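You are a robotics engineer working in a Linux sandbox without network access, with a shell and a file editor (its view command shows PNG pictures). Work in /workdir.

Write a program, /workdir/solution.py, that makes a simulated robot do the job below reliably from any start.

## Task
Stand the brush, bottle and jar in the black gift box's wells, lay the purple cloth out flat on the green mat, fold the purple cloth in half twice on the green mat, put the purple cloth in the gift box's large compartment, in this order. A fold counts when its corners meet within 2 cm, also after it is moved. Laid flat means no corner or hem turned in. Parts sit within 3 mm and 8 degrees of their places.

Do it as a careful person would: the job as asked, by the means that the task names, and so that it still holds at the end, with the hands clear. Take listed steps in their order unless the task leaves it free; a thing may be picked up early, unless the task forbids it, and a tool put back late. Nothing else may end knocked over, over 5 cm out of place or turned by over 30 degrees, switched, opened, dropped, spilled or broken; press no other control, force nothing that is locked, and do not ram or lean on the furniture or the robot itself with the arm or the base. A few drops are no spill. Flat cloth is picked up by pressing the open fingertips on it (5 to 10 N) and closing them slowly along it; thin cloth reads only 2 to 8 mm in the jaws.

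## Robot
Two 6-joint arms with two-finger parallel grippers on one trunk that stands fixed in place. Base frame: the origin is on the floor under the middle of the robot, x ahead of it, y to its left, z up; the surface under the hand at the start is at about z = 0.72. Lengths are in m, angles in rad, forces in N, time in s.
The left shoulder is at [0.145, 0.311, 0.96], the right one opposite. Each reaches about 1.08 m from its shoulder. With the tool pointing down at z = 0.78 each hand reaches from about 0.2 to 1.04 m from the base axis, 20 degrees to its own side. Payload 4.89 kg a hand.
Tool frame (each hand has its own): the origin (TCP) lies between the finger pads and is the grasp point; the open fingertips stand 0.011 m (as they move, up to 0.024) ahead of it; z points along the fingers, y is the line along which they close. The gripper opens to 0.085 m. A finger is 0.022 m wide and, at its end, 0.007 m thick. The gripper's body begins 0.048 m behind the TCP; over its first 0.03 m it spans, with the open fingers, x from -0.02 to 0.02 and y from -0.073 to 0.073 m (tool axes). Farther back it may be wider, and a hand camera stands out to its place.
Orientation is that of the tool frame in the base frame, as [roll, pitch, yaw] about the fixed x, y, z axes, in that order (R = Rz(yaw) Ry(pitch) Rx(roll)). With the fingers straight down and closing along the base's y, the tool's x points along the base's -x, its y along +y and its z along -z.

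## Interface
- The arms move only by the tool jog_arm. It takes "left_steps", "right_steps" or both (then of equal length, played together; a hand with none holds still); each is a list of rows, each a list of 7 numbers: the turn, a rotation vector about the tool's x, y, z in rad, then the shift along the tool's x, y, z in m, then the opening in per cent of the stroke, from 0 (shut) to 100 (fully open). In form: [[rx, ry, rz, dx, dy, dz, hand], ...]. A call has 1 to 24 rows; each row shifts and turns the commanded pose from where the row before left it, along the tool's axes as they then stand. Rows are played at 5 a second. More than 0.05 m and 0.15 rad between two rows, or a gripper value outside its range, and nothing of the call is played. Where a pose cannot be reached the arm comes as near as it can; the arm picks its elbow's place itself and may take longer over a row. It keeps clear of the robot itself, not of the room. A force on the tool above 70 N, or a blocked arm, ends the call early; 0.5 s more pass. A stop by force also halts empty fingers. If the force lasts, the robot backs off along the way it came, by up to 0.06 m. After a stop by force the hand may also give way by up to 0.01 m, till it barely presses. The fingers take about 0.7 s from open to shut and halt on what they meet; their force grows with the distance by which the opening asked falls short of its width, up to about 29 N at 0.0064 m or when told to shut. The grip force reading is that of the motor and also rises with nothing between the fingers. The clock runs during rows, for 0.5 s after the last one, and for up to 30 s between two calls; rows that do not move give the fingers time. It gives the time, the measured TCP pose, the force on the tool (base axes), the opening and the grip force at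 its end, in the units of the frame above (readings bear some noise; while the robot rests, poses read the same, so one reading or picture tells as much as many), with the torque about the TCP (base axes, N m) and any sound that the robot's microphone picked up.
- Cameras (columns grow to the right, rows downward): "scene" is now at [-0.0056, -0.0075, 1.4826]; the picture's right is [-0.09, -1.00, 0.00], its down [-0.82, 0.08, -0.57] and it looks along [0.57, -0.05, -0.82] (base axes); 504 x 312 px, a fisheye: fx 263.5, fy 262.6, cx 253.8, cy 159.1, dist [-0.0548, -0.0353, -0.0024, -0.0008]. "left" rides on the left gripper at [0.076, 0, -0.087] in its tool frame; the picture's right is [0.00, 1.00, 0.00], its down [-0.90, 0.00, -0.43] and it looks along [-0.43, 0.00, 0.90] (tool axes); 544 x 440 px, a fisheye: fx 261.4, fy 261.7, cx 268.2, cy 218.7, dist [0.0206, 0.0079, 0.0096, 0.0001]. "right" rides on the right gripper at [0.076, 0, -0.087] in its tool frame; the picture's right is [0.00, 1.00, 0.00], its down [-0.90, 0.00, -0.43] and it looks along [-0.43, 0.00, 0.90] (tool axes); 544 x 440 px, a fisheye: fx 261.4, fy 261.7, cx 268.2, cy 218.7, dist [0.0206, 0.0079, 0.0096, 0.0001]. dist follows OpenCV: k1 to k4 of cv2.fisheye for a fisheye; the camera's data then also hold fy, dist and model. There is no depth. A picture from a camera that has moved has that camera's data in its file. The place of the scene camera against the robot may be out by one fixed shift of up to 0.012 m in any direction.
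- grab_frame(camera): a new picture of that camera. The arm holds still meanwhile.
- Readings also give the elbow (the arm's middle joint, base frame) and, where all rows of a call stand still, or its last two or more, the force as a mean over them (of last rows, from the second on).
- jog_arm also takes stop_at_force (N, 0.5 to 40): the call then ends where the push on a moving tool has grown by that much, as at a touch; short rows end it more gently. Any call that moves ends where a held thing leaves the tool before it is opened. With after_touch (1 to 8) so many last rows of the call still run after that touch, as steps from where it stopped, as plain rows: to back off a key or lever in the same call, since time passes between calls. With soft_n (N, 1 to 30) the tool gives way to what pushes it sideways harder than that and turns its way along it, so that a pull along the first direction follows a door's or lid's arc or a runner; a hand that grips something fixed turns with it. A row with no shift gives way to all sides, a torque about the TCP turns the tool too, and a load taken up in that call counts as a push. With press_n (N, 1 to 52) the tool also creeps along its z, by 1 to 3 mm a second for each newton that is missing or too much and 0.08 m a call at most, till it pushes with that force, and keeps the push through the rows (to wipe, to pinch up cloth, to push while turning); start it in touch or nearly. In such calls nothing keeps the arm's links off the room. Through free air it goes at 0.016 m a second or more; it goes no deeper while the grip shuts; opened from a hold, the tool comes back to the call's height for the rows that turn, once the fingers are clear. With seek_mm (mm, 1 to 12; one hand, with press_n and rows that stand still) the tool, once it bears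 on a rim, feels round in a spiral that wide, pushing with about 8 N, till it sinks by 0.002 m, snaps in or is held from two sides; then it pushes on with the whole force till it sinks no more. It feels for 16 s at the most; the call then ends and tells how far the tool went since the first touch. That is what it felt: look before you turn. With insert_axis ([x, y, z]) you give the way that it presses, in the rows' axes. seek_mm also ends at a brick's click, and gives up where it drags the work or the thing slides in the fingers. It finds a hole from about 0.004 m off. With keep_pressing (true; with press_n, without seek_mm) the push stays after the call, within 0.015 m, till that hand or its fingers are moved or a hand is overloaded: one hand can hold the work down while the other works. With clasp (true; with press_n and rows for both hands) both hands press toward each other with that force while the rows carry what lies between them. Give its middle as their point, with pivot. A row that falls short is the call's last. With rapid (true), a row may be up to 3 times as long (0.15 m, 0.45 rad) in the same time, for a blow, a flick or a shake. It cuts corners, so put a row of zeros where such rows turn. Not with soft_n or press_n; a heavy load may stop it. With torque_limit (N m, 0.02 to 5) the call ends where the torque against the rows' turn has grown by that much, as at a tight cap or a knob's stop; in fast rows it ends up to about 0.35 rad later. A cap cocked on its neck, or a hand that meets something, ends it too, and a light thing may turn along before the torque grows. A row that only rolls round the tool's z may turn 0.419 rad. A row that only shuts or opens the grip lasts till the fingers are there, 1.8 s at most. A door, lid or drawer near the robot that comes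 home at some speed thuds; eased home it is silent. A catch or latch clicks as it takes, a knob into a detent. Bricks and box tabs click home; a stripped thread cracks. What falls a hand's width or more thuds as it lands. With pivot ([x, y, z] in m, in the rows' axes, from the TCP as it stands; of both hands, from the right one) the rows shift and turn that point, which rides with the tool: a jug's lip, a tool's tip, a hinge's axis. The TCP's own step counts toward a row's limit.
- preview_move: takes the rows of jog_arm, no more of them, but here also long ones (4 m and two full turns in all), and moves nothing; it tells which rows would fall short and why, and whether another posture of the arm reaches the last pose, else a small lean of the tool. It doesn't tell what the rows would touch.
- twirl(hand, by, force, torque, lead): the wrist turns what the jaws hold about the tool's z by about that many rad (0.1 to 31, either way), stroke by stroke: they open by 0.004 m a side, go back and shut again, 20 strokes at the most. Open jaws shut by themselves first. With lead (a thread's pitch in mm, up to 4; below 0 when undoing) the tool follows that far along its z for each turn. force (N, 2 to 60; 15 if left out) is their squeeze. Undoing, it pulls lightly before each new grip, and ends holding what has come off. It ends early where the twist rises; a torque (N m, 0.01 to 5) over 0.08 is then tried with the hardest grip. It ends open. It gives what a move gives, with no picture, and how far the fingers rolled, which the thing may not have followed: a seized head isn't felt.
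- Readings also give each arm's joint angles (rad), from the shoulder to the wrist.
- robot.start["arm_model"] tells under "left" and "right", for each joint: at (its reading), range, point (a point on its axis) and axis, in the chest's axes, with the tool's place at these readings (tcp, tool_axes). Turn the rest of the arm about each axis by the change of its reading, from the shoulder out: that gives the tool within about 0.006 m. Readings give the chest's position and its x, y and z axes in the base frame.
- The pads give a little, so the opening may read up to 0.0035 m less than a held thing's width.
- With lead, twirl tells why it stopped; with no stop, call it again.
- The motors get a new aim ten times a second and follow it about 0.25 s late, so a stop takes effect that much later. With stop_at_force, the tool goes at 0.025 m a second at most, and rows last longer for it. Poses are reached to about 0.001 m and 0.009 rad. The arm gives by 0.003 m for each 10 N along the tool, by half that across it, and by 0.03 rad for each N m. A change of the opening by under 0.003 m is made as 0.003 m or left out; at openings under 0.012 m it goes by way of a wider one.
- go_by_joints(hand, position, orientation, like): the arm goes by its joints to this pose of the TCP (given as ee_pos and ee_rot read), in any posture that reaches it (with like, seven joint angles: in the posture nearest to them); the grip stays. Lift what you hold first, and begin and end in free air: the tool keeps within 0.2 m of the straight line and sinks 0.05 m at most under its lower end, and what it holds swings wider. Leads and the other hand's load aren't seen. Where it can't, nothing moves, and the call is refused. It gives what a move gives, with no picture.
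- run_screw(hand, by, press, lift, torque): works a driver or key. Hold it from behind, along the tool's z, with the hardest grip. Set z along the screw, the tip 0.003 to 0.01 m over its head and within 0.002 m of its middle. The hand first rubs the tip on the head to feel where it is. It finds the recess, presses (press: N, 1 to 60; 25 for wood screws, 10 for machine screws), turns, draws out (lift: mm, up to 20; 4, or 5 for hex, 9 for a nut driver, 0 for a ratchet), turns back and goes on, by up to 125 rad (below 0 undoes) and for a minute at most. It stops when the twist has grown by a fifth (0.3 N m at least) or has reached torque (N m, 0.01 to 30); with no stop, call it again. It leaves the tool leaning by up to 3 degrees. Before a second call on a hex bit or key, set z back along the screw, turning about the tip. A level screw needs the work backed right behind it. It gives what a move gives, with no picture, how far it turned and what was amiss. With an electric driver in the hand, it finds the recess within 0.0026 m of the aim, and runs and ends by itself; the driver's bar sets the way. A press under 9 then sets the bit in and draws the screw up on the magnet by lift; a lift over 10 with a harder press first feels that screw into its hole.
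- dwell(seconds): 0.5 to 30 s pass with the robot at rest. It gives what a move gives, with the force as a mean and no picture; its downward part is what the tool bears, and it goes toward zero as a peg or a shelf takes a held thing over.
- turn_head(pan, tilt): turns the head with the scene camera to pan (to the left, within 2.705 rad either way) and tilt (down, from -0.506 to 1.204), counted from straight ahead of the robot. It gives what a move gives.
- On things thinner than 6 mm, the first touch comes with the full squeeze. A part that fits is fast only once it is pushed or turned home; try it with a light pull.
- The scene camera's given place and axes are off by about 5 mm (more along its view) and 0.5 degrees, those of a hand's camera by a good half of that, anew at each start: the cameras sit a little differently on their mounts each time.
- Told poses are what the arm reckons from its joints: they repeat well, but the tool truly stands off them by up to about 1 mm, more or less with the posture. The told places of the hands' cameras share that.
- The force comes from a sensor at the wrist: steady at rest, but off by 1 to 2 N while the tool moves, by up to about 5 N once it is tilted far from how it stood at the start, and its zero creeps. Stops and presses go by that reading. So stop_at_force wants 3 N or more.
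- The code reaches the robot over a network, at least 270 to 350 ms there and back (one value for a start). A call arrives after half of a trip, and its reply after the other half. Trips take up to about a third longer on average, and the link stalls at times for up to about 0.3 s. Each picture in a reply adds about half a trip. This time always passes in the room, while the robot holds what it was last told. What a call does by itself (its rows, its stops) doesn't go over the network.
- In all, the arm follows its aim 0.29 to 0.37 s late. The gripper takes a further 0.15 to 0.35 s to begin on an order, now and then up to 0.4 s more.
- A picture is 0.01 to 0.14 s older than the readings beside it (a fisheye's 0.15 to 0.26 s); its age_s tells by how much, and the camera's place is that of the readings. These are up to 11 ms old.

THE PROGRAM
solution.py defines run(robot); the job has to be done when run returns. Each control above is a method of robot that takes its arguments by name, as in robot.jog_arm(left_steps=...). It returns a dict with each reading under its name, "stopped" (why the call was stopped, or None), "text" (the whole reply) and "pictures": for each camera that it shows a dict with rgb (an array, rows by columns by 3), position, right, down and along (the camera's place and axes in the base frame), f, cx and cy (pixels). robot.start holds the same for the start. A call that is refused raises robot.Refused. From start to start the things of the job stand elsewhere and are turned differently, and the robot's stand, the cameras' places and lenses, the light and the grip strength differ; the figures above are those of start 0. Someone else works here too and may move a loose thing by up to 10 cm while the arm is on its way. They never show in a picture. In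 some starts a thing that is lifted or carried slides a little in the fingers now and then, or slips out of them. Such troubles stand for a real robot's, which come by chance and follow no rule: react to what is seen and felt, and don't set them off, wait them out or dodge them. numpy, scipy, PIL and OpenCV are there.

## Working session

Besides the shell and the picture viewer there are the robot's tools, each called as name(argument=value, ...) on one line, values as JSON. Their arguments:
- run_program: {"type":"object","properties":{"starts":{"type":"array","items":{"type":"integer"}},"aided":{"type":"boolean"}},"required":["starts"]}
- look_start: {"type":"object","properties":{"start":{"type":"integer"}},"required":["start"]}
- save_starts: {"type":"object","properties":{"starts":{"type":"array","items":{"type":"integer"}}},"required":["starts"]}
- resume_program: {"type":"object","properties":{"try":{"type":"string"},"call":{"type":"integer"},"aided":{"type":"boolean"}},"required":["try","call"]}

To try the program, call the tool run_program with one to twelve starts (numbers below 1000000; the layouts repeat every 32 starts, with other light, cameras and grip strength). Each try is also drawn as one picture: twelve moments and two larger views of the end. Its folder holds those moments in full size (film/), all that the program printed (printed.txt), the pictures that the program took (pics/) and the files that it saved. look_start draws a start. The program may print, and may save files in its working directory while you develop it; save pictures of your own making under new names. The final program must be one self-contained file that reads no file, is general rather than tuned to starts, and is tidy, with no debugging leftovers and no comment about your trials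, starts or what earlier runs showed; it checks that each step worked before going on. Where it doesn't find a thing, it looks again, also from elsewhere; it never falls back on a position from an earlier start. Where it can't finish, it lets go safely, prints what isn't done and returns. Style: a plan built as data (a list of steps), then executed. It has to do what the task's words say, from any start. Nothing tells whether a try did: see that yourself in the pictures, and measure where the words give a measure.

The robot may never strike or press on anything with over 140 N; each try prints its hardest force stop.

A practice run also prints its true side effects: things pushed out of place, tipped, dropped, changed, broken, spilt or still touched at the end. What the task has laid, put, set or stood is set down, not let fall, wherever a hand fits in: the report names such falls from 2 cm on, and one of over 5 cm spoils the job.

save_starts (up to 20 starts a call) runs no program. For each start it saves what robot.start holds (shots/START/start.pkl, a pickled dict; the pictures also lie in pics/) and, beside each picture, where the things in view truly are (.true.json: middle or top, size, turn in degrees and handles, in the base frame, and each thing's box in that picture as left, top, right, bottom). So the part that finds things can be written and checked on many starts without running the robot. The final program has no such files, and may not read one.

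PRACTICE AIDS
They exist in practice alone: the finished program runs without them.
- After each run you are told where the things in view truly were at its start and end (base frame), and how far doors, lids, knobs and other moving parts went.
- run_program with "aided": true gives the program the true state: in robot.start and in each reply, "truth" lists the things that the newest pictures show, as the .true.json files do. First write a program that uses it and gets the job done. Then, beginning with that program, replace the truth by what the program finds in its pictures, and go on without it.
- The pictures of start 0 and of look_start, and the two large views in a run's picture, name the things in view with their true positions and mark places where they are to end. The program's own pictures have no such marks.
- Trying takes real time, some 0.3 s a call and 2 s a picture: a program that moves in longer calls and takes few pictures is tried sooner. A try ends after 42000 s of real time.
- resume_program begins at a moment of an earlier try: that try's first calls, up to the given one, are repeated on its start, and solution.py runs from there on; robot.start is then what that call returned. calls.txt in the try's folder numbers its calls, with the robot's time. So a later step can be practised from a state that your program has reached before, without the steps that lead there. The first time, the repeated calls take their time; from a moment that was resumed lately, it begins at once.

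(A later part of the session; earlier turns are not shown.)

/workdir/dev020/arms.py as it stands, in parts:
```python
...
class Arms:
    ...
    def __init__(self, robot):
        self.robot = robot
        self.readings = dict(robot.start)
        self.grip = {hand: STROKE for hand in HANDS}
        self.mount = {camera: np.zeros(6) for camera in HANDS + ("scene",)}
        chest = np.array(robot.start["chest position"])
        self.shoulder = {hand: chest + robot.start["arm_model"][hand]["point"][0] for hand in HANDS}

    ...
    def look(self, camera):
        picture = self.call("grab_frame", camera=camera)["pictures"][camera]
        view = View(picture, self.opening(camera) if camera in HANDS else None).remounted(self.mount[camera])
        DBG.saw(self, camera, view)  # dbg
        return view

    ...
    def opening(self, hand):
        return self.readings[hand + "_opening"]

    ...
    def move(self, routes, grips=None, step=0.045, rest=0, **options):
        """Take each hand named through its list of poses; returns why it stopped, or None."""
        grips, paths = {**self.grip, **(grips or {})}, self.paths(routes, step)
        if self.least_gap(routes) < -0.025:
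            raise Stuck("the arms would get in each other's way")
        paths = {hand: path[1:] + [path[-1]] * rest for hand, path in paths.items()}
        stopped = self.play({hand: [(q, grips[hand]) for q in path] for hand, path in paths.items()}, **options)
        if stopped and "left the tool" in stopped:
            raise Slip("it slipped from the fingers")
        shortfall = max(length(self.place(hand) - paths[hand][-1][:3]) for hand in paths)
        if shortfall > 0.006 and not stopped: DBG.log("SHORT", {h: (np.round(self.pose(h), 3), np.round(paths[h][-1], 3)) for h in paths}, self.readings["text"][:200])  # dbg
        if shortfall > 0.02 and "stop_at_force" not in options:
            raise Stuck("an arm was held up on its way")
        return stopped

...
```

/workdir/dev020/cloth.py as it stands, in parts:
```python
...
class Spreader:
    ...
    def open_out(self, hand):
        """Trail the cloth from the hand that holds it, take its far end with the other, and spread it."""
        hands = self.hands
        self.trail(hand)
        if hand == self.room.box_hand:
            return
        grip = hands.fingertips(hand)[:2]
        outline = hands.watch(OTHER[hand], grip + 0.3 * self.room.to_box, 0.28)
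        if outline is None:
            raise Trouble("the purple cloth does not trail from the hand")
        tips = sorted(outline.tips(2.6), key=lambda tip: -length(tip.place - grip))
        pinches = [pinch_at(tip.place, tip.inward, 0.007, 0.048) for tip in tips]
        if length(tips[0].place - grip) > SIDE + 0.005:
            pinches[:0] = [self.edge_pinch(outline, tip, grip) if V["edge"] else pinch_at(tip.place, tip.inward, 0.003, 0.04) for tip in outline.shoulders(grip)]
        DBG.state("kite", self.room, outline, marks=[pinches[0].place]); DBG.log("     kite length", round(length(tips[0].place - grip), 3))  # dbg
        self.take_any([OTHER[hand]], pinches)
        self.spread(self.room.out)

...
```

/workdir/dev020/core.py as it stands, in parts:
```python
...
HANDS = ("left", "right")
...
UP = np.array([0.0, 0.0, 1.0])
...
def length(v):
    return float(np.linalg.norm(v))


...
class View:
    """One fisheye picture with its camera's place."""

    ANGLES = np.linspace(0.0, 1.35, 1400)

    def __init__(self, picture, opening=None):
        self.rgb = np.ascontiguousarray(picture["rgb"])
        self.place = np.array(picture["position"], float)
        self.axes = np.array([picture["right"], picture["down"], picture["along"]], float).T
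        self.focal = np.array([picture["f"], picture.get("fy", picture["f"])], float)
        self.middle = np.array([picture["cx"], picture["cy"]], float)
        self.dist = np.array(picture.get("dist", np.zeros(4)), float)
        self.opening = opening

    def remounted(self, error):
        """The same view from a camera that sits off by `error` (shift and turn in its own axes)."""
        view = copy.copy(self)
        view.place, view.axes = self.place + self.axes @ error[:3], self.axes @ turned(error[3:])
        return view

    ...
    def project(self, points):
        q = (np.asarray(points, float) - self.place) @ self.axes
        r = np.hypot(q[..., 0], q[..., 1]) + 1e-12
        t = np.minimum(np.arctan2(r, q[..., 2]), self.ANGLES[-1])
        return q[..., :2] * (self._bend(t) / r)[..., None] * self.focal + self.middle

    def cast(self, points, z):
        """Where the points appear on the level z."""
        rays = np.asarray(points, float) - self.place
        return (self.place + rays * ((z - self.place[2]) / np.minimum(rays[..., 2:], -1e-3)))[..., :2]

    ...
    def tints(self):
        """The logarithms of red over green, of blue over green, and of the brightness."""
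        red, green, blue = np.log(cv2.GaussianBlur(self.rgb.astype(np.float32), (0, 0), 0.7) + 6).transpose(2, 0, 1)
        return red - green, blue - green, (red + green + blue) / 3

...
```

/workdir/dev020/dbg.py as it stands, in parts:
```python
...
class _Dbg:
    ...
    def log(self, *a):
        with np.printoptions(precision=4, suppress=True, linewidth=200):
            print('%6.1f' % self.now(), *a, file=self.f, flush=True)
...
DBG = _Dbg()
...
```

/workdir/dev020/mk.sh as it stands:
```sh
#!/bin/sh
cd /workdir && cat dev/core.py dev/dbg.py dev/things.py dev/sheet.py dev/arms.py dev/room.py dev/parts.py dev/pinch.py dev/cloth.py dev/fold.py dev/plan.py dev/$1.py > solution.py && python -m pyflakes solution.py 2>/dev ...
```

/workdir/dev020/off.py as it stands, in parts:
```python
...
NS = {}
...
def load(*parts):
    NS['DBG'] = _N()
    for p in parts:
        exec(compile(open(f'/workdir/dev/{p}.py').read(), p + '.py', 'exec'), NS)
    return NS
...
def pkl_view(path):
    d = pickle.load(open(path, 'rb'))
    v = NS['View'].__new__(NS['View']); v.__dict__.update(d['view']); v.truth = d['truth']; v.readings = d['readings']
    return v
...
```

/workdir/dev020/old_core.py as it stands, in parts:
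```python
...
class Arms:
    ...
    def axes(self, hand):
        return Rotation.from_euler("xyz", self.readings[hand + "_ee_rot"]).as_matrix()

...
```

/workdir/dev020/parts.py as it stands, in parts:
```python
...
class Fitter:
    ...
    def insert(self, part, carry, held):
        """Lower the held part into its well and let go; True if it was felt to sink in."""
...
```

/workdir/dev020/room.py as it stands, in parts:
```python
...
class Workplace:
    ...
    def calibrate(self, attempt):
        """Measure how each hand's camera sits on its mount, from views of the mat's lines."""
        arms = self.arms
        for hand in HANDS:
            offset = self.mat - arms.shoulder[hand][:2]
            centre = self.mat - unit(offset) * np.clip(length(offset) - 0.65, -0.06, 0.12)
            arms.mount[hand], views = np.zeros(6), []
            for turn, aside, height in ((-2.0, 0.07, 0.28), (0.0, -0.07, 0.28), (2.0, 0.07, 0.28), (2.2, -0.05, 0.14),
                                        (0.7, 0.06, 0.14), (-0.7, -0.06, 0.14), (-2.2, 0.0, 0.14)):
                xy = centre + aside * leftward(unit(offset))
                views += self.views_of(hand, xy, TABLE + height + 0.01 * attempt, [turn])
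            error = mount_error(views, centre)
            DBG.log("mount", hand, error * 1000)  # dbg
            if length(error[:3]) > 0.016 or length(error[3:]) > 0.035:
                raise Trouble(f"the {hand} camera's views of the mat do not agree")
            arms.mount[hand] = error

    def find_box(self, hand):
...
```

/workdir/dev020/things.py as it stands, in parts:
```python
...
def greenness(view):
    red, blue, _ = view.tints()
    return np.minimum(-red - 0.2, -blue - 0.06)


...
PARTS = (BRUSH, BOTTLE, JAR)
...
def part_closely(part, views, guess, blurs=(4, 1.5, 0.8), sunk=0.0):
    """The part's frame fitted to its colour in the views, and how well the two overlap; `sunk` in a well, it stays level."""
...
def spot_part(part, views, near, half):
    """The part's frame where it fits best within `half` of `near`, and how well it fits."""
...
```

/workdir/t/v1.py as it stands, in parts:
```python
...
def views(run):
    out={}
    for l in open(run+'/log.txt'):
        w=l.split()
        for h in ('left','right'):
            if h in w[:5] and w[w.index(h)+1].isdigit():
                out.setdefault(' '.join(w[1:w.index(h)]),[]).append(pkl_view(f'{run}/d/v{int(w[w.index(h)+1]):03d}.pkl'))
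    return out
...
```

```bash
cd /workdir && cat dev/things.py; cat t/mock.py; cat dev/off.py
```

```text
# ---------------------------------------------------------------- seeing the mat

MAT = np.array([0.42, 0.44])     # its depth, and its width toward the gift box


def greenness(view):
    red, blue, _ = view.tints()
    return np.minimum(-red - 0.2, -blue - 0.06)


def mat_corners(views):
    """The mat's corners as the views show them together, or None."""
    chart = Chart((0.6, 0.0), 0.9, 0.004)
    green = np.any([view.shows(chart.points) & (view.sample(greenness(view), chart.points) > 0) for view in views], 0)
    for outline, area in chart.patches(ndimage.binary_opening(ndimage.binary_closing(green), iterations=3))[:1]:
        corners = rectangle_round(outline)
        sides = np.linalg.norm(corners - np.roll(corners, 1, 0), axis=1)
        if area > 0.11 and 0.37 < sides.min() and sides.max() < 0.5:
            return corners
    return None


def mount_error(views, centre):
    """How a hand's camera sits off its told place: what makes the mat's lines fall together in its views."""
    points = Chart(centre, 0.2, 0.002).points
    on_mat = np.array([view.shows(points) & ndimage.binary_erosion(
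        ndimage.binary_closing(view.sample(greenness(view), points) > 0, iterations=2), iterations=5) for view in views])
    used = on_mat & (on_mat.sum(0) > 1)
    error = np.zeros(6)
    for blur in (0.005, 0.002, 0.001):
        lines = []
        for view in views:
            light, width = view.tints()[2], blur * view.focal[0] / (view.place[2] - TABLE)
            ridges = cv2.morphologyEx(light, cv2.MORPH_TOPHAT, np.ones((5, 5), np.uint8))
            lines.append(cv2.GaussianBlur(ridges, (0, 0), width))

        def misfit(x):
            layers = np.array([view.remounted(x).sample(image, points) for view, image in zip(views, lines)])
            layers /= (layers * used).sum((1, 2), keepdims=True) / (used.sum((1, 2), keepdims=True) + 1e-9) + 1e-9
            spread = (layers - (layers * used).sum(0) / np.maximum(used.sum(0), 1))[used]
            return np.concatenate([spread, x[:3] / 0.002, x[3:] / 0.004])
        error = refine(misfit, error, np.repeat([0.15 * blur, 0.5 * blur], 3), 6)
    return error


# ---------------------------------------------------------------- seeing the gift box

# The box's frame lies under its middle; x runs toward the insert with the wells.
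BOX = np.array([0.29, 0.2, 0.03])
BOARD = 0.008                    # the box stands on a board
BOX_WALL, BOX_FLOOR, WELL_FLOOR, INSERT_TOP = 0.003, 0.004, 0.008, 0.016
COMPARTMENT = np.array([-0.045, 0.0, BOX_FLOOR])
LONG_WELL, WIDE_WELL, NARROW_WELL = (0.095, 0.0337), (0.074, -0.06), (0.12, -0.06)


def ring(radius, count=24):
    return radius * heading(np.arange(count) * 2 * np.pi / count).T


def oblong(size, spacing):
    """Points along an oblong's sides, and the outward way at each."""
    points, ways = [], []
    for way in np.array([(1, 0), (0, 1), (-1, 0), (0, -1)]):
        reach = abs(leftward(way) @ size) / 2 - spacing / 2
        for along in np.linspace(-reach, reach, int(2 * reach / spacing) + 1):
            points.append(way * np.asarray(size) / 2 + along * leftward(way))
            ways.append(way)
    return np.array(points), np.array(ways, float)


def box_edges(filled):
    """Points on the box's sharp edges but for those of the filled wells, and the way to the dark side of each."""
    outer, inner = oblong(BOX[:2] - 0.002, 0.008), oblong(BOX[:2] - 2 * BOX_WALL, 0.008)
    wells = {LONG_WELL: oblong((0.036, 0.102), 0.004), WIDE_WELL: (ring(0.017), ring(1)), NARROW_WELL: (ring(0.015), ring(1))}
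    edges = [(outer[0], BOX[2], -outer[1]), (inner[0], BOX[2], inner[1])]
    edges += [(rim + well, INSERT_TOP, -outward) for well, (rim, outward) in wells.items() if well not in filled]
    return np.vstack([at_height(xy, z) for xy, z, _ in edges]), np.vstack([at_height(way, 0) for *_, way in edges])


def box_roughly(view, near, half):
    """Where a dark rim round a pale compartment and a grey insert fits best, and how well."""
    chart = Chart(near, half + 0.19, 0.005, TABLE + 0.027)
    light = np.where(view.shows(chart.points), view.sample(view.tints()[2], chart.points), np.nan)
    light = np.nan_to_num(light, nan=np.nanmedian(light) if np.isfinite(light).any() else 0.0).astype(np.float32)
    light = cv2.GaussianBlur(light, (0, 0), 1.0)
    around = Chart((0, 0), 0.1875, chart.cell).points[..., :2] + chart.cell / 2
    best = (-1.0, None)
    for yaw in np.radians(np.arange(0, 360, 4)):
        u, v = around @ heading(yaw), around @ leftward(heading(yaw))
        beyond = np.maximum(np.abs(u) - BOX[0] / 2, np.abs(v) - BOX[1] / 2)
        pattern = np.select([beyond > 0.004, beyond > -0.01, u > 0.05], [0.0, -1.0, 0.3], 0.75).astype(np.float32)
        match = cv2.matchTemplate(light, cv2.GaussianBlur(pattern, (0, 0), 1.0), cv2.TM_CCOEFF_NORMED)
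        _, score, _, cell = cv2.minMaxLoc(match)
        if score > best[0]:
            centre = chart.place(np.add(cell, len(pattern) // 2))
            best = (score, Frame(at_height(centre, TABLE + BOARD), turned(UP * yaw)))
    return best


def box_closely(views, guess, filled):
    """The box's frame fitted to its edges in the views, and the share of the edges that were found."""
    points, ways = box_edges(filled)
    lights = [view.tints()[2] for view in views]

    def moved(change):
        return guess.nudged(np.array([change[0], change[1], 0, 0, 0, change[2]]))

    change = np.zeros(3)
    for reach in (0.012, 0.006, 0.003, 0.0015):
        box, found, looked_for = moved(change), [], 0
        offsets, dark = np.linspace(-reach, reach, 41), ways @ box.axes.T
        for view, light in zip(views, lights):
            sight = view.place - box(points)
            facing = ((sight * dark).sum(1) > 0.12 * sight[:, 2]) & view.shows(box(points))
            if not facing.any():
                continue
            across = box(points[facing])[:, None] + dark[facing][:, None] * offsets[:, None]
            step = 0.0007 * dark[facing][:, None]
            drop = np.exp(view.sample(light, across - step)) - np.exp(view.sample(light, across + step))
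            best = (drop * (1 - 0.5 * (offsets / reach) ** 2)).argmax(1)
            rows = np.arange(len(best))
            clear = (drop[rows, best] > 6) & (best > 0) & (best < len(offsets) - 1)
            found.append((points[facing][clear], dark[facing][clear], across[rows, best][clear]))
            looked_for += facing.sum()
        if sum(len(each[0]) for each in found) < 25:
            return guess, 0.0
        own, normals, seen = map(np.vstack, zip(*found))

        def misfit(x):
            return ((moved(x)(own) - seen) * normals).sum(1)
        change = refine(misfit, change, np.array([0.001, 0.001, 0.01]), 6, reach / 5)
    return moved(change), float((np.abs(misfit(change)) < 0.001).sum() / looked_for)


# ---------------------------------------------------------------- seeing the parts

# A part is a stack of convex pieces on its foot; `coloured` marks those that show its tell-tale colour.
# It is gripped at the height `hold`, with the fingers ending no lower than `lowest`.
Piece = namedtuple("Piece", "points coloured")
Part = namedtuple("Part", "name pieces colour faintest width height round well hold lowest")


def turned_piece(profile, coloured):
    return Piece(np.vstack([at_height(ring(radius), z) for z, radius in profile]), coloured)


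def block_piece(profile, size, coloured):
    corners = np.array([(1, 1), (-1, 1), (-1, -1), (1, -1)])
    return Piece(np.vstack([at_height(corners * (np.divide(size, 2) - inset), z)
                            for z, slim in profile for inset in (slim + np.array([(0, 0.002), (0.002, 0)]))]), coloured)


BRUSH = Part("brush", [block_piece([(0, 0), (0.008, 0)], (0.034, 0.1), True),
                       block_piece([(0.008, 0), (0.027, 0), (0.03, 0.003)], (0.034, 0.1), True)],
             lambda red, blue, light: np.minimum(red, 3 * (0.12 - blue)), 0.19,
             width=0.034, height=0.03, round=False, well=LONG_WELL, hold=0.021, lowest=0.0125)
BOTTLE = Part("bottle", [turned_piece([(0, 0.016), (0.012, 0.016)], True),
                         turned_piece([(0.012, 0.0162), (0.045, 0.0162)], False),
                         turned_piece([(0.045, 0.016), (0.051, 0.016), (0.06, 0.008)], True),
                         turned_piece([(0.06, 0.009), (0.076, 0.009)], False)],
              lambda red, blue, light: np.minimum(blue - red - 0.1, 4 * blue), 0.43,
              width=0.032, height=0.076, round=True, well=WIDE_WELL, hold=0.042, lowest=0.03)
JAR = Part("jar", [turned_piece([(0, 0.0135), (0.017, 0.0135)], False),
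                   turned_piece([(0.017, 0.014), (0.024, 0.014)], True)],
           lambda red, blue, light: np.minimum(-blue - 0.1, 3 * (0.42 - np.abs(red))) * (red > -0.15), 0.28,
           width=0.028, height=0.024, round=True, well=NARROW_WELL, hold=0.02, lowest=0.012)
PARTS = (BRUSH, BOTTLE, JAR)


def drawn(part, frame, view, chart, sunk):
    """How much of each of the chart's cells the part's colour would cover in a view."""
    canvas = np.zeros((3 * chart.size,) * 2, np.uint8)
    eye = frame.inverse()(view.place)[2]
    for piece in sorted(part.pieces, key=lambda piece: -abs(piece.points[:, 2].mean() - eye)):
        points = np.maximum(piece.points, (-1, -1, sunk))
        cells = (chart.cells(view.cast(frame(points), chart.z)) * 3 + 1) * 16
        cv2.fillConvexPoly(canvas, cv2.convexHull(np.clip(cells, -2e4, 2e4).round().astype(np.int32)),
                           255 * piece.coloured, shift=4)
    return cv2.resize(canvas, (chart.size,) * 2, interpolation=cv2.INTER_AREA).astype(np.float32) / 255


def part_closely(part, views, guess, blurs=(4, 1.5, 0.8), sunk=0.0):
    """The part's frame fitted to its colour in the views, and how well the two overlap; `sunk` in a well, it stays level."""
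    middle = guess(UP * part.height / 2)
    cell = np.mean([length(view.place - middle) / view.focal[0] for view in views])
    size = np.linalg.norm(np.vstack([piece.points for piece in part.pieces]) - UP * part.height / 2, axis=1).max()
    chart = Chart(middle, 1.25 * size + 14 * cell, cell, middle[2])
    shown = np.array([view.shows(chart.points) for view in views])
    seen = np.array([view.sample(part.colour(*view.tints()), chart.points) for view in views]) * shown
    if (seen > part.faintest).sum() < 12:
        return guess, 0.0
    seen = np.clip((seen / np.percentile(seen[seen > part.faintest], 60) - 0.38) / 0.3, 0, 1)
    centred, foot = Frame(middle, guess.axes), Frame(-UP * part.height / 2, np.eye(3))
    stiffness = np.array([0, 0, 100, 0, 0, 0.5, 3.0])
    stiffness[3:5] = 300 if part.round or sunk else 15

    def expected(x):
        """The colour as the cameras would show it; the last number lets its edge creep in or out."""
        layers = [cv2.GaussianBlur(drawn(part, centred.nudged(x[:6]) * foot, view, chart, sunk), (0, 0), 1.6)
                  for view in views]
        return np.clip((np.array(layers) - 0.55 + x[6]) / 0.4 + 0.5, 0, 1) * shown

    change = np.zeros(7)
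    for blur in blurs:
        def misfit(x):
            apart = [cv2.GaussianBlur(layer, (0, 0), blur).ravel() for layer in (expected(x) - seen).astype(np.float32)]
            return np.concatenate(apart + [x * stiffness])
        change = refine(misfit, change, np.append(np.repeat([1.0, 1 / size], 3) * cell * max(0.5, blur / 3), 0.05), 6)
    model = expected(change)
    near = ndimage.maximum_filter(model, (1, 9, 9)) > 0
    overlap = np.minimum(model, seen).sum() / (np.maximum(model, seen * near).sum() + 12)
    DBG.creep = change[6]  # dbg
    return centred.nudged(change[:6]) * foot, float(overlap)


def resting_frames(part, xy, way):
    """The ways the part may rest with its colour seen at xy and stretched along `way`."""
    foot = at_height(xy, TABLE + 0.006)
    if not part.round:
        return [Frame(foot, turned(UP * (way + np.pi / 2)))]
    frames = [Frame(foot, np.eye(3))]
    for yaw in np.arange(6) * np.pi / 3:
        axes = turned(UP * yaw) @ turned([0, np.pi / 2, 0])
        frames.append(Frame(foot + UP * part.width / 2 - axes[:, 2] * part.height * 0.6, axes))
    return frames


def spot_part(part, views, near, half):
    """The part's frame where it fits best within `half` of `near`, and how well it fits."""
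    level = TABLE + 0.006 + 0.7 * part.height
    chart = Chart(near, half, max(0.001, half / 250), level)
    face = part.width * (part.width if part.round else 0.1)
    places, best = [], (None, 0.0)
    for view in views:
        mask = view.shows(chart.points) & (view.sample(part.colour(*view.tints()), chart.points) > part.faintest)
        for outline, area in chart.patches(ndimage.binary_opening(mask)):
            corners = rectangle_round(outline)
            long_side = max(corners[1] - corners[0], corners[2] - corners[1], key=length)
            centre = corners.mean(0)
            if 0.15 * face < area < 2.6 * face and all(length(centre - other) > 0.012 for other, _ in places):
                places.append((centre, bearing(long_side)))
    for centre, way in sorted(places, key=lambda each: length(each[0] - near[:2]))[:8]:
        seeing = [view for view in views if view.shows(at_height(centre, level))]
        for guess in resting_frames(part, centre, way) if seeing else []:
            frame, overlap = part_closely(part, seeing, guess, (4, 1.5))
            if overlap > best[1] and -0.012 < frame(UP * part.height / 2)[2] - TABLE < 0.075:
                best = frame, overlap
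            if best[1] > 0.75:
                return best
    return best
"""dry run of the cloth steps on a kinematic stand-in (no physics)"""
import sys, os, pickle, json, glob
import numpy as np
sys.path.insert(0,'/workdir/t')
os.makedirs('/tmp/mock_start4',exist_ok=True); os.chdir('/tmp/mock_start4')
src=open('/workdir/solution.py').read(); exec(compile(src,'solution.py','exec'),globals())
def truth_of(s):
    T={}
    for f in glob.glob(f'/workdir/shots/{s}/pics/*.true.json'):
        j=json.load(open(f))
        for t in (j if isinstance(j,list) else j['things']): T[t['name']]=t
    return T
class Mock:
    class Refused(Exception): pass
    def __init__(s,n):
        s.start=pickle.load(open(f'/workdir/shots/{n}/start.pkl','rb')); s.r={k:v for k,v in s.start.items() if k!='pictures'}; s.worst=(9,); s.lean=0; s.short=0
    def reply(s,**k): return dict(s.r,text='',**k)
    def frame(s,h): return Frame(s.r[h+'_ee_pos'],Rotation.from_euler('xyz',s.r[h+'_ee_rot']).as_matrix())
    def jog_arm(s,**k):
        stopped=None; hands=[h for h in HANDS if h+'_steps' in k]
        for i in range(len(k[hands[0]+'_steps'])):
            for h in hands:
                row=np.array(k[h+'_steps'][i]); m=3 if k.get('rapid') else 1
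                if length(row[:3])>0.15*m and not (length(row[:2])<1e-6 and abs(row[2])<0.419) or length(row[3:6])>0.05*m or not -1e-9<=row[6]<=100+1e-9: raise s.Refused(str(row))
                old=s.frame(h); f=old*Frame(row[3:6],turned(row[:3])); op=row[6]*0.00085
                if 'stop_at_force' in k and (f(UP*fingertip(op))[2]<TABLE+0.001 or f.place[2]>0.95 and i>2): stopped='touch'
                s.r[h+'_ee_pos']=f.place; s.r[h+'_ee_rot']=Rotation.from_matrix(f.axes).as_euler('xyz')
                s.r[h+'_opening']=max(op,0.007); s.r[h+'_grasp_force']=20*(op==0)
                dy=wrap(pose_of(f)[3]-pose_of(old)[3]-s.arms.posture(h,pose_of(f))[0]+s.arms.posture(h,pose_of(old))[0])
                j=list(s.r[h+'_joint angles']); j[6]+=dy*(1 if h=='left' else -1); s.r[h+'_joint angles']=j
                if os.environ.get('X') and (length(pose_of(f)[4:])>0.8 or s.arms.stretch(h,pose_of(f))>0.012): print(h,pose_of(f).round(2),round(s.arms.stretch(h,pose_of(f)),3),[x.name for x in traceback.extract_stack()[-8:-3]])
                s.lean=max(s.lean,length(pose_of(f)[4:])); s.short=max(s.short,s.arms.stretch(h,pose_of(f)))
            a=s.arms.apart({h:pose_of(s.frame(h)) for h in HANDS}); s.worst=min(s.worst,(round(a,3),traceback.extract_stack()[-5].name,traceback.extract_stack()[-6].name))
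            if a<0 and os.environ.get('W'): print(round(a,3),traceback.extract_stack()[-5].name,traceback.extract_stack()[-6].name,[pose_of(s.frame(h)).round(2).tolist() for h in HANDS])
            s.r['t']+=0.2
            if stopped: break
        s.r['t']+=1
        return s.reply(stopped=stopped)
    def grab_frame(s,camera): return s.reply(pictures=s.start['pictures'],stopped=None)
    def turn_head(s,**k): return s.reply(stopped=None)
def poly(c,pts,room): 
    P=np.array([c+room.out*a+room.left*b for a,b in pts]); return Outline(np.vstack([np.linspace(a,b,40,endpoint=False) for a,b in zip(P,np.roll(P,-1,0))]),False)
def setup(n):
    T=truth_of(n); r=Mock(n); room=Workplace(r); r.arms=room.arms; b=T['black gift box']; DBG.arms=room.arms; DBG.truth=T
    room.box=Frame(np.array(b['centre'])-UP*0.015,turned(UP*np.radians(b['yaw']))); room.mat=np.array(T['green mat']['top'][:2])
    room.to_box=max([heading(np.radians(T['green mat']['yaw'])+k*np.pi/2) for k in range(4)],key=lambda w:w@(room.box.place[:2]-room.mat))
    room.out=max(leftward(room.to_box),-leftward(room.to_box),key=lambda w:w[0]); room.left=leftward(room.out)
    room.box_hand='left' if room.to_box@room.left>0 else 'right'; room.middle=0.55-room.mat@room.out
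    return T,r,room
if __name__=='__main__':
  for n in map(int,sys.argv[1:]):
    T,r,room=setup(n); H=Pincher(room); S=Spreader(H); F=Folder(H); V['cap']=1e9; t0=time.time()
    for p in PARTS: room.parts[p.name]=Fitter(room).seat(p)
    h=SIDE/2; sq=[(h,h),(-h,h),(-h,-h),(h,-h)]; sg=1 if room.box_hand=='left' else -1
    script=[lambda xy:poly(np.array(T['purple cloth']['centre'][:2]),[(0.1,0),(0,0.06),(-0.07,0),(0,-0.08)],room)]*2+[
      lambda xy:poly(xy,[(0,-0.3*sg),(0.06,-0.05*sg),(0,0.03*sg),(-0.06,-0.05*sg)],room),
      lambda xy:poly(xy,[(-0.06,0),(0.14,-0.19),(0.14,0.19)],room),
      lambda xy:poly(xy,[(h,0.1),(-h,0.1),(-h,-0.1),(h,-0.1)],room),
      lambda xy:poly(xy,[(0.1,h),(-0.13,h),(-0.13,-h),(0.1,-h)],room),
      ] if os.environ.get('FULL') else [lambda xy:poly(S.work_spot(),sq,room)]*2
    def rect(xy,lead,a,b):
        P=np.array([xy+lead*a*i+leftward(lead)*b*j for i,j in ((1,1),(-1,1),(-1,-1),(1,-1))]); return Outline(np.vstack([np.linspace(p,q,40,endpoint=False) for p,q in zip(P,np.roll(P,-1,0))]),False)
    def cloth_outline(views,near,*a,**k):
        xy=np.array(near[:2])
        if len(F.folds)==2: return rect(xy,F.folds[1],h/2,h/2)
        if len(F.folds)==1: return rect(xy,F.folds[0],h/2,h)
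        return script.pop(0)(xy) if script else poly(xy,sq,room)
    marks=[]
    def log(*a):
        if a[0]=='TROUBLE': print('   ',n,a[1],[f.name for f in traceback.extract_tb(a[1].__traceback__)])
        elif os.environ.get('L') and isinstance(a[0],str) and a[0].strip() in ('laying','slide','iron','take fold','stowing','stow hand'):
            with np.printoptions(precision=2,suppress=True): print(*a)
    DBG.log=log
    def mark(t): marks.append('%s %.3f %.2f'%(t,r.worst[0],r.lean)); r.worst=(9,); r.lean=0
    st=Pincher.still_there; Pincher.still_there=lambda s,*a: st(s,*a) or True; room.find_box=lambda h:None; hr=F.hem_reaches; F.hem_reaches=lambda h:(hr(h),[0.13])[1]
    try:
        V.update(variant(n)); V["cap"]=1e9; S.lay_flat(0); o=H.find(); mark('flat')
        for i in range(4): o.gaps[:]=np.eye(4)[i]*0.01+0.005; S.iron(o); o=H.find()
        mark('iron'); F.fold_once(0); mark('f1'); F.fold_again(0); mark('f2'); F.stow(0); mark('stow'); afterwards(F); mark('after'); res='ok'
    except Trouble as t: res=str(t)+str([f.name for f in traceback.extract_tb(t.__traceback__)])
    except IndexError: res='script ran out'
    Pincher.still_there=st
    print(n,res,len(script),'t',round(r.r['t']),' | '.join(marks),'short',round(r.short,3),'work',S.work_spot().round(2),'mat',room.mat.round(2),S.mat_spot().round(2),round(time.time()-t0))
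"""offline helpers"""
import sys, json, pickle, glob, os
sys.path.insert(0, '/workdir/dev')
import numpy as np, cv2
from PIL import Image
NS = {}
class _N:
    def __getattr__(s, k): return lambda *a, **k: None
def load(*parts):
    NS['DBG'] = _N()
    for p in parts:
        exec(compile(open(f'/workdir/dev/{p}.py').read(), p + '.py', 'exec'), NS)
    return NS
def file_view(path):
    j = json.load(open(path + '.json'))
    j = j.get('camera', j)
    j['rgb'] = np.array(Image.open(path + '.png').convert('RGB'))
    v = NS['View'](j); v.opening = None if 'scene' in path else 100
    return v
def pkl_view(path):
    d = pickle.load(open(path, 'rb'))
    v = NS['View'].__new__(NS['View']); v.__dict__.update(d['view']); v.truth = d['truth']; v.readings = d['readings']
    return v
def show(ims, cols, name='/workdir/v/a.png', labels=None):
    h = max(i.shape[0] for i in ims); w = max(i.shape[1] for i in ims)
    rows = (len(ims) + cols - 1) // cols
    W = np.zeros((rows * h, cols * w, 3), np.uint8)
    for k, i in enumerate(ims):
        if i.ndim == 2: i = np.dstack([i] * 3)
        i = np.ascontiguousarray(i.astype(np.uint8))
        if labels: cv2.putText(i, str(labels[k]), (2, 11), cv2.FONT_HERSHEY_PLAIN, 0.9, (255, 255, 0), 1)
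        W[(k // cols) * h:(k // cols) * h + i.shape[0], (k % cols) * w:(k % cols) * w + i.shape[1]] = i
    cv2.imwrite(name, W[..., ::-1]); print(W.shape)
```

```bash
cd /workdir && ls -d runs/020* && for d in runs/020_start*; do echo "== $d $(grep -c 'TROUBLE' $d/log.txt)"; grep "TROUBLE\|left the tool" $d/log.txt | cut -c1-90 | awk '{$1=$1};1' | tr '\n' ';' | sed 's/TROUBLE//g; s/the purple cloth/C/g; s/from the fingers//g' | cut -c1-700; echo; done
```

```text
runs/020_start33
runs/020_start34
runs/020_start35
runs/020_start36
runs/020_start39
runs/020_start42
runs/020_start45
runs/020_start48
runs/020_start50
runs/020_start51
runs/020_start57
runs/020_start63
== runs/020_start33 0
804.5 stopped stopped in row 1 (left hand): the held thing left the tool; the commanded p;

== runs/020_start34 7
155.7 stopped stopped in row 8 (right hand): the held thing left the tool; the commanded;155.7  it slipped ;242.7  there is no room to grip the brush;255.5  there is no room to grip the brush;268.6  there is no room to grip the brush;281.8  there is no room to grip the brush;294.8  there is no room to grip the brush;307.8  there is no room to grip the brush;

== runs/020_start35 0
1036.9 stopped stopped in row 1 (right hand): the held thing left the tool; the commanded;

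== runs/020_start36 0
534.2 stopped stopped in row 1 (right hand): the held thing left the tool; the commanded;

== runs/020_start39 0
488.5 stopped stopped in row 1 (left hand): the held thing left the tool; the commanded p;

== runs/020_start42 0

== runs/020_start45 0
546.0 stopped stopped in row 1 (left hand): the held thing left the tool; the commanded p;785.3 stopped stopped in row 1 (right hand): the held thing left the tool; the commanded;

== runs/020_start48 0

== runs/020_start50 1
759.9 stopped stopped in row 19 (right hand): the held thing left the tool; the commanded;759.9  it slipped ;

== runs/020_start51 8
175.1 stopped stopped in row 16 (right hand): the held thing left the tool; the commanded;175.1  it slipped ;370.8  the fingers missed the bottle;613.3  the bottle could not be brought to its well;663.9  the fingers missed the bottle;899.5  the bottle could not be brought to its well;942.9  the bottle has been moved;989.8  the fingers missed the bottle;1215.3  the bottle could not be brought to its well;

== runs/020_start57 0
810.5 stopped stopped in row 1 (left hand): the held thing left the tool; the commanded p;

== runs/020_start63 0
560.3 stopped stopped in row 1 (left hand): the held thing left the tool; the commanded p;
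```

```bash
cd /workdir && cat t/wb.py; cat t/blunt.py; grep -n "measure\|spot \|seated" runs/020_start51/log.txt | head -30; ls runs/020_start51/d | head -3; grep -n "mount" runs/020_start51/log.txt
```

```text
import sys; sys.path.insert(0,'/workdir/dev')
from off import *
N=load('core','things','sheet'); globals().update({k:N[k] for k in ('BOTTLE','BRUSH','JAR','Chart','TABLE','UP','Frame','greenness','purpleness')})
seen=set()
for run in sorted(glob.glob('/workdir/runs/020_*')+glob.glob('/workdir/runs/01[0-9]_*')):
    s=run.split('start')[1]
    if s in seen or not os.path.exists(run+'/d/v017.pkl'): continue
    seen.add(s); out=[]
    for ns in ((1,2,3),range(4,11),range(11,18)):
        px=[];tb=[]
        for n in ns:
            v=pkl_view(f'{run}/d/v{n:03d}.pkl')
            if not hasattr(v,'focal'): break
            r,b,l=v.tints(); g=greenness(v)>0; g=cv2.erode(g.astype(np.uint8),np.ones((5,5)))>0
            px.append(np.c_[r[g],b[g],l[g]]); m=(b>0.05)&(r<-0.05)&(l>3.8); tb.append(np.c_[r[m],b[m]])
        if px: out.append((v.cam,np.median(np.vstack(px),0).round(2).tolist(),np.median(np.vstack(tb),0).round(2).tolist()))
    print(os.path.basename(run),*out)
import sys,re; sys.path.insert(0,'/workdir/dev')
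from off import *
N=load('core','things','sheet'); globals().update({k:N[k] for k in ('cloth_outline','leftward','length')})
rows=[]
for run in sorted(sum((glob.glob(f'/workdir/runs/{r}_*') for r in sys.argv[1:]),[])):
    for m in re.finditer(r'(?:rough|flat) v (\d+)',open(run+'/log.txt').read()):
        v=pkl_view(f'{run}/d/v{int(m[1]):03d}.pkl'); t=v.truth.get('purple cloth')
        if not t: continue
        c=np.array(t['own_corners']); o=cloth_outline([v],c.mean(0)[:2])
        if o is None: continue
        for i in range(4):
            k=np.linalg.norm(c[:,:2]-o.corners[i],axis=1).argmin(); d=(o.points-o.points_out[i])@o.outward[i]
            near=d>-0.003; width=np.ptp(o.points[near]@leftward(o.outward[i]))
            inside=(o.points_out[i]-v.cast(c[k],0.722))@o.outward[i]
            rows.append((round(inside*1000),round((c[k,2]-.72)*1000),round(o.gaps[i]*1000),round(width*1000),os.path.basename(run),m[1]))
R=np.array([r[:4] for r in rows])
for lo,hi in ((-99,-4),(-4,0),(0,3),(3,6),(6,10),(10,99)):
    s=R[(R[:,0]>=lo)&(R[:,0]<hi)]
    if len(s): print((lo,hi),len(s),'gap',np.percentile(s[:,2],[0,10,50,90,100]),'width',np.percentile(s[:,3],[0,10,50,90,100]))
print([r for r in rows if r[0]>=4 and r[3]<24]); print([r for r in rows if r[0]<3 and r[3]>=18])
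8: 109.1 spot brush 0.94 [ 2.4  0.4 -3.3] 0 0
9: 109.1 spot bottle 0.99 [-372.2  -56.7   -1.8] 0 0
10: 109.1 spot jar 0.9 [ 1.6  0.5 -3.4] 0 0
11: 127.8 measure brush 0.91 [ 1.5  0.6 -1.5] 6 0
18: 175.1 stopped stopped in row 16 (right hand): the held thing left the tool; the commanded pose is now the measured one
21: 197.6 measure brush 0.0 None None 0
22: 214.2 spot brush 0.91 [0.9 0.2 0.8] 5 0
23: 232.9 measure brush 0.94 [0.8 0.6 0.7] 1 0
41: 317.7 seated? brush 0.97 [ 0.6177  0.068  -2.273 ] 0.7
44: 338.8 measure bottle 0.95 [-384.7  -70.9   -0.5] 0 0
52: 392.4 measure bottle 0.57 [-428.1  -91.1   -1.4] 1 0
53: 406.0 measure bottle 0.9 [-416.1  -69.7   10.9] 0 0
55: 427.9 measure bottle 0.0 None None 0
56: 447.4 measure bottle 0.9 [-412.   -56.5   10.4] 0 0
58: 470.9 measure bottle 0.0 None None 0
59: 490.6 measure bottle 1.0 [-436.5  -80.7   -1.8] 0 0
60: 503.8 measure bottle 0.91 [-425.4  -62.8   13.6] 0 0
62: 525.4 measure bottle 0.0 None None 0
63: 546.5 measure bottle 0.9 [-416.6  -50.3    9.7] 0 0
65: 568.4 measure bottle 0.0 None None 0
66: 589.6 measure bottle 0.93 [-411.2  -42.6    3. ] 0 0
68: 613.3 measure bottle 0.0 None None 0
71: 633.1 measure bottle 0.95 [-410.2  -36.4    2.4] 0 0
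79: 684.5 measure bottle 0.94 [-405.5  -30.4    3.8] 0 0
81: 708.4 measure bottle 0.0 None None 0
82: 729.7 measure bottle 0.95 [-404.1  -26.7    4. ] 0 0
84: 753.6 measure bottle 0.0 None None 0
85: 774.9 measure bottle 0.77 [-378.8  -32.2   20.5] 0 0
86: 788.2 measure bottle 0.58 [-407.7  -25.3  -23.2] 90 0
87: 801.6 measure bottle 0.82 [-382.4  -36.4   23.2] 0 0
001_stuckbrush.png
v001.pkl
v002.pkl
5:  50.0 mount left [ 4.1256 -0.5193  1.413   3.8413 -0.3074 -5.3329]
6:  91.3 mount right [-2.4962  0.9748  1.44    4.1497  7.0397  4.6887]
```

```bash
cd /workdir && python - <<'EOF'
import re
def sub(path, old, new, count=1):
    s = open(path).read()
    assert s.count(old) >= 1, (path, old)
    open(path, 'w').write(s.replace(old, new, count))

sub('dev/core.py', '''    ANGLES = np.linspace(0.0, 1.35, 1400)

    def __init__(self, picture, opening=None):''', '''    WIDEST = 1.35            # the angle off its axis up to which the lens is described
    tinge = (0.0, 0.0)  # dbg

    def __init__(self, picture, opening, tinge):''')
sub('dev/core.py', "        self.opening = opening\n", "        self.opening, self.tinge = opening, tinge\n")
sub('dev/core.py', "self.ANGLES[-1]", "self.WIDEST")
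sub('dev/core.py', "return red - green, blue - green, (red + green + blue) / 3", "return red - green - self.tinge[0], blue - green - self.tinge[1], (red + green + blue) / 3")
sub('dev/arms.py', '''        self.mount = {camera: np.zeros(6) for camera in HANDS + ("scene",)}
''', '''        self.mount = {camera: np.zeros(6) for camera in HANDS + ("scene",)}
        self.tinge = dict.fromkeys(self.mount, (0.0, 0.0))
''')
sub('dev/arms.py', "view = View(picture, self.opening(camera) if camera in HANDS else None).remounted(self.mount[camera])",
    "view = View(picture, self.opening(camera) if camera in HANDS else None, self.tinge[camera]).remounted(self.mount[camera])")
sub('dev/things.py', '''def mount_error(views, centre):''', '''def colour_cast(views):
    """By how much a camera's red and blue are off, as told by the mat's green in its views."""
    samples = [np.stack(view.tints()[:2], -1)[ndimage.binary_erosion(greenness(view) > 0, iterations=2)] for view in views]
    return tuple(np.clip(np.median(np.vstack(samples + [MAT_GREEN]), 0) - MAT_GREEN, -0.15, 0.15).tolist())


def mount_error(views, centre):''')
sub('dev/things.py', '''MAT = np.array([0.42, 0.44])     # its depth, and its width toward the gift box
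''', '''MAT = np.array([0.42, 0.44])     # its depth, and its width toward the gift box
MAT_GREEN = np.array([-0.6, -0.26])
''')
sub('dev/room.py', '''"""Measure how each hand's camera sits on its mount, from views of the mat's lines."""''', '''"""Measure how each hand's camera sits on its mount, and its colour cast, from views of the mat."""''')
sub('dev/room.py', "arms.mount[hand], views = np.zeros(6), []", "arms.mount[hand], arms.tinge[hand], views = np.zeros(6), (0.0, 0.0), []")
sub('dev/room.py', "            arms.mount[hand] = error\n", "            arms.mount[hand], arms.tinge[hand] = error, colour_cast(views)\n            DBG.log(\"tinge\", np.round(arms.tinge[hand], 2))  # dbg\n")
sub('dev/off.py', "v = NS['View'](j);", "v = NS['View'](j, None, (0., 0.));")
EOF
cat > t/creep.py <<'EOF'
import sys; sys.path.insert(0,'/workdir/dev')
from off import *
N=load('core','things'); globals().update({k:N[k] for k in ('PARTS','spot_part','part_closely','colour_cast','UP','length')})
class D:
    creep=0
N['DBG']=D
NAMES = {'brush': 'velvet brush', 'bottle': 'cleaner bottle', 'jar': 'stylus gel jar'}
for run in sorted(glob.glob('/workdir/runs/020_*')):
    V=lambda n:pkl_view(f'{run}/d/v{n:03d}.pkl')
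    tinge={'left':colour_cast([V(n) for n in range(4,11)]),'right':colour_cast([V(n) for n in range(11,18)])}
    out=[]
    for wb in (0,1):
        vs=[V(n) for n in (18,19,20)]
        for v in vs: v.tinge=tinge[v.cam] if wb else (0.,0.)
        xy=np.mean([v.cast(v.place+v.axes[:,2],0.72) for v in vs],0)
        for p in PARTS:
            f,o=spot_part(p,vs,xy,0.42)
            t=vs[-1].truth.get(NAMES[p.name])
            if f is not None: part_closely(p,vs,f,(1.5,))
            out.append('%s %.2f %s c%.2f'%(p.name[:2],o,f and round(length(f(UP*p.height/2)-t['centre'])*1000),D.creep))
        out.append('|')
    print(run[-2:],np.round(tinge[vs[0].cam],2),*out,flush=True)
EOF
python t/creep.py
```

```text
33 [ 0.05 -0.06] br 0.96 2 c-0.02 bo 0.70 4 c-0.18 ja 0.89 5 c0.06 | br 0.96 3 c-0.10 bo 0.77 2 c-0.13 ja 0.88 5 c0.00 |
34 [ 0.05 -0.03] br 0.95 2 c-0.17 bo 0.67 3 c-0.21 ja 0.91 2 c0.07 | br 0.94 3 c-0.21 bo 0.73 2 c-0.17 ja 0.91 2 c-0.01 |
35 [-0.04  0.05] br 0.95 2 c-0.08 bo 0.62 20 c0.16 ja 0.92 3 c-0.01 | br 0.96 2 c-0.05 bo 0.62 21 c0.06 ja 0.92 3 c0.02 |
36 [ 0.04 -0.02] br 0.96 2 c-0.20 bo 0.71 4 c-0.21 ja 0.90 2 c0.08 | br 0.95 2 c-0.23 bo 0.75 3 c-0.19 ja 0.91 3 c0.00 |
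39 [ 0.01 -0.04] br 0.95 2 c-0.18 bo 0.71 2 c-0.14 ja 0.92 3 c0.03 | br 0.95 3 c-0.19 bo 0.75 2 c-0.12 ja 0.91 3 c-0.00 |
42 [ 0.06 -0.02] br 0.95 1 c-0.08 bo 0.63 22 c0.00 ja 0.92 1 c0.03 | br 0.95 1 c-0.17 bo 0.62 22 c0.01 ja 0.92 1 c-0.05 |
45 [-0.04  0.06] br 0.96 3 c-0.17 bo 0.76 2 c-0.08 ja 0.91 4 c-0.06 | br 0.96 3 c-0.11 bo 0.69 3 c-0.18 ja 0.92 3 c-0.02 |
48 [-0.03  0.01] br 0.92 2 c-0.25 bo 0.72 2 c-0.18 ja 0.90 3 c-0.05 | br 0.94 1 c-0.22 bo 0.70 1 c-0.21 ja 0.90 2 c-0.04 |
50 [-0.02  0.01] br 0.92 1 c-0.23 bo 0.78 1 c-0.15 ja 0.90 3 c-0.02 | br 0.93 2 c-0.22 bo 0.77 1 c-0.16 ja 0.90 1 c-0.01 |
51 [-0.11  0.06] br 0.94 3 c-0.24 bo 0.99 379 c0.74 ja 0.90 4 c-0.10 | br 0.96 3 c-0.15 bo 0.73 3 c-0.12 ja 0.91 4 c-0.03 |
57 [-0.   -0.01] br 0.93 5 c-0.23 bo 0.76 1 c-0.18 ja 0.92 4 c0.00 | br 0.92 3 c-0.21 bo 0.76 1 c-0.16 ja 0.92 4 c0.01 |
63 [-0.04  0.05] br 0.92 5 c-0.24 bo 0.71 1 c-0.20 ja 0.91 3 c-0.10 | br 0.92 1 c-0.24 bo 0.66 0 c-0.24 ja 0.92 3 c-0.05 |
```

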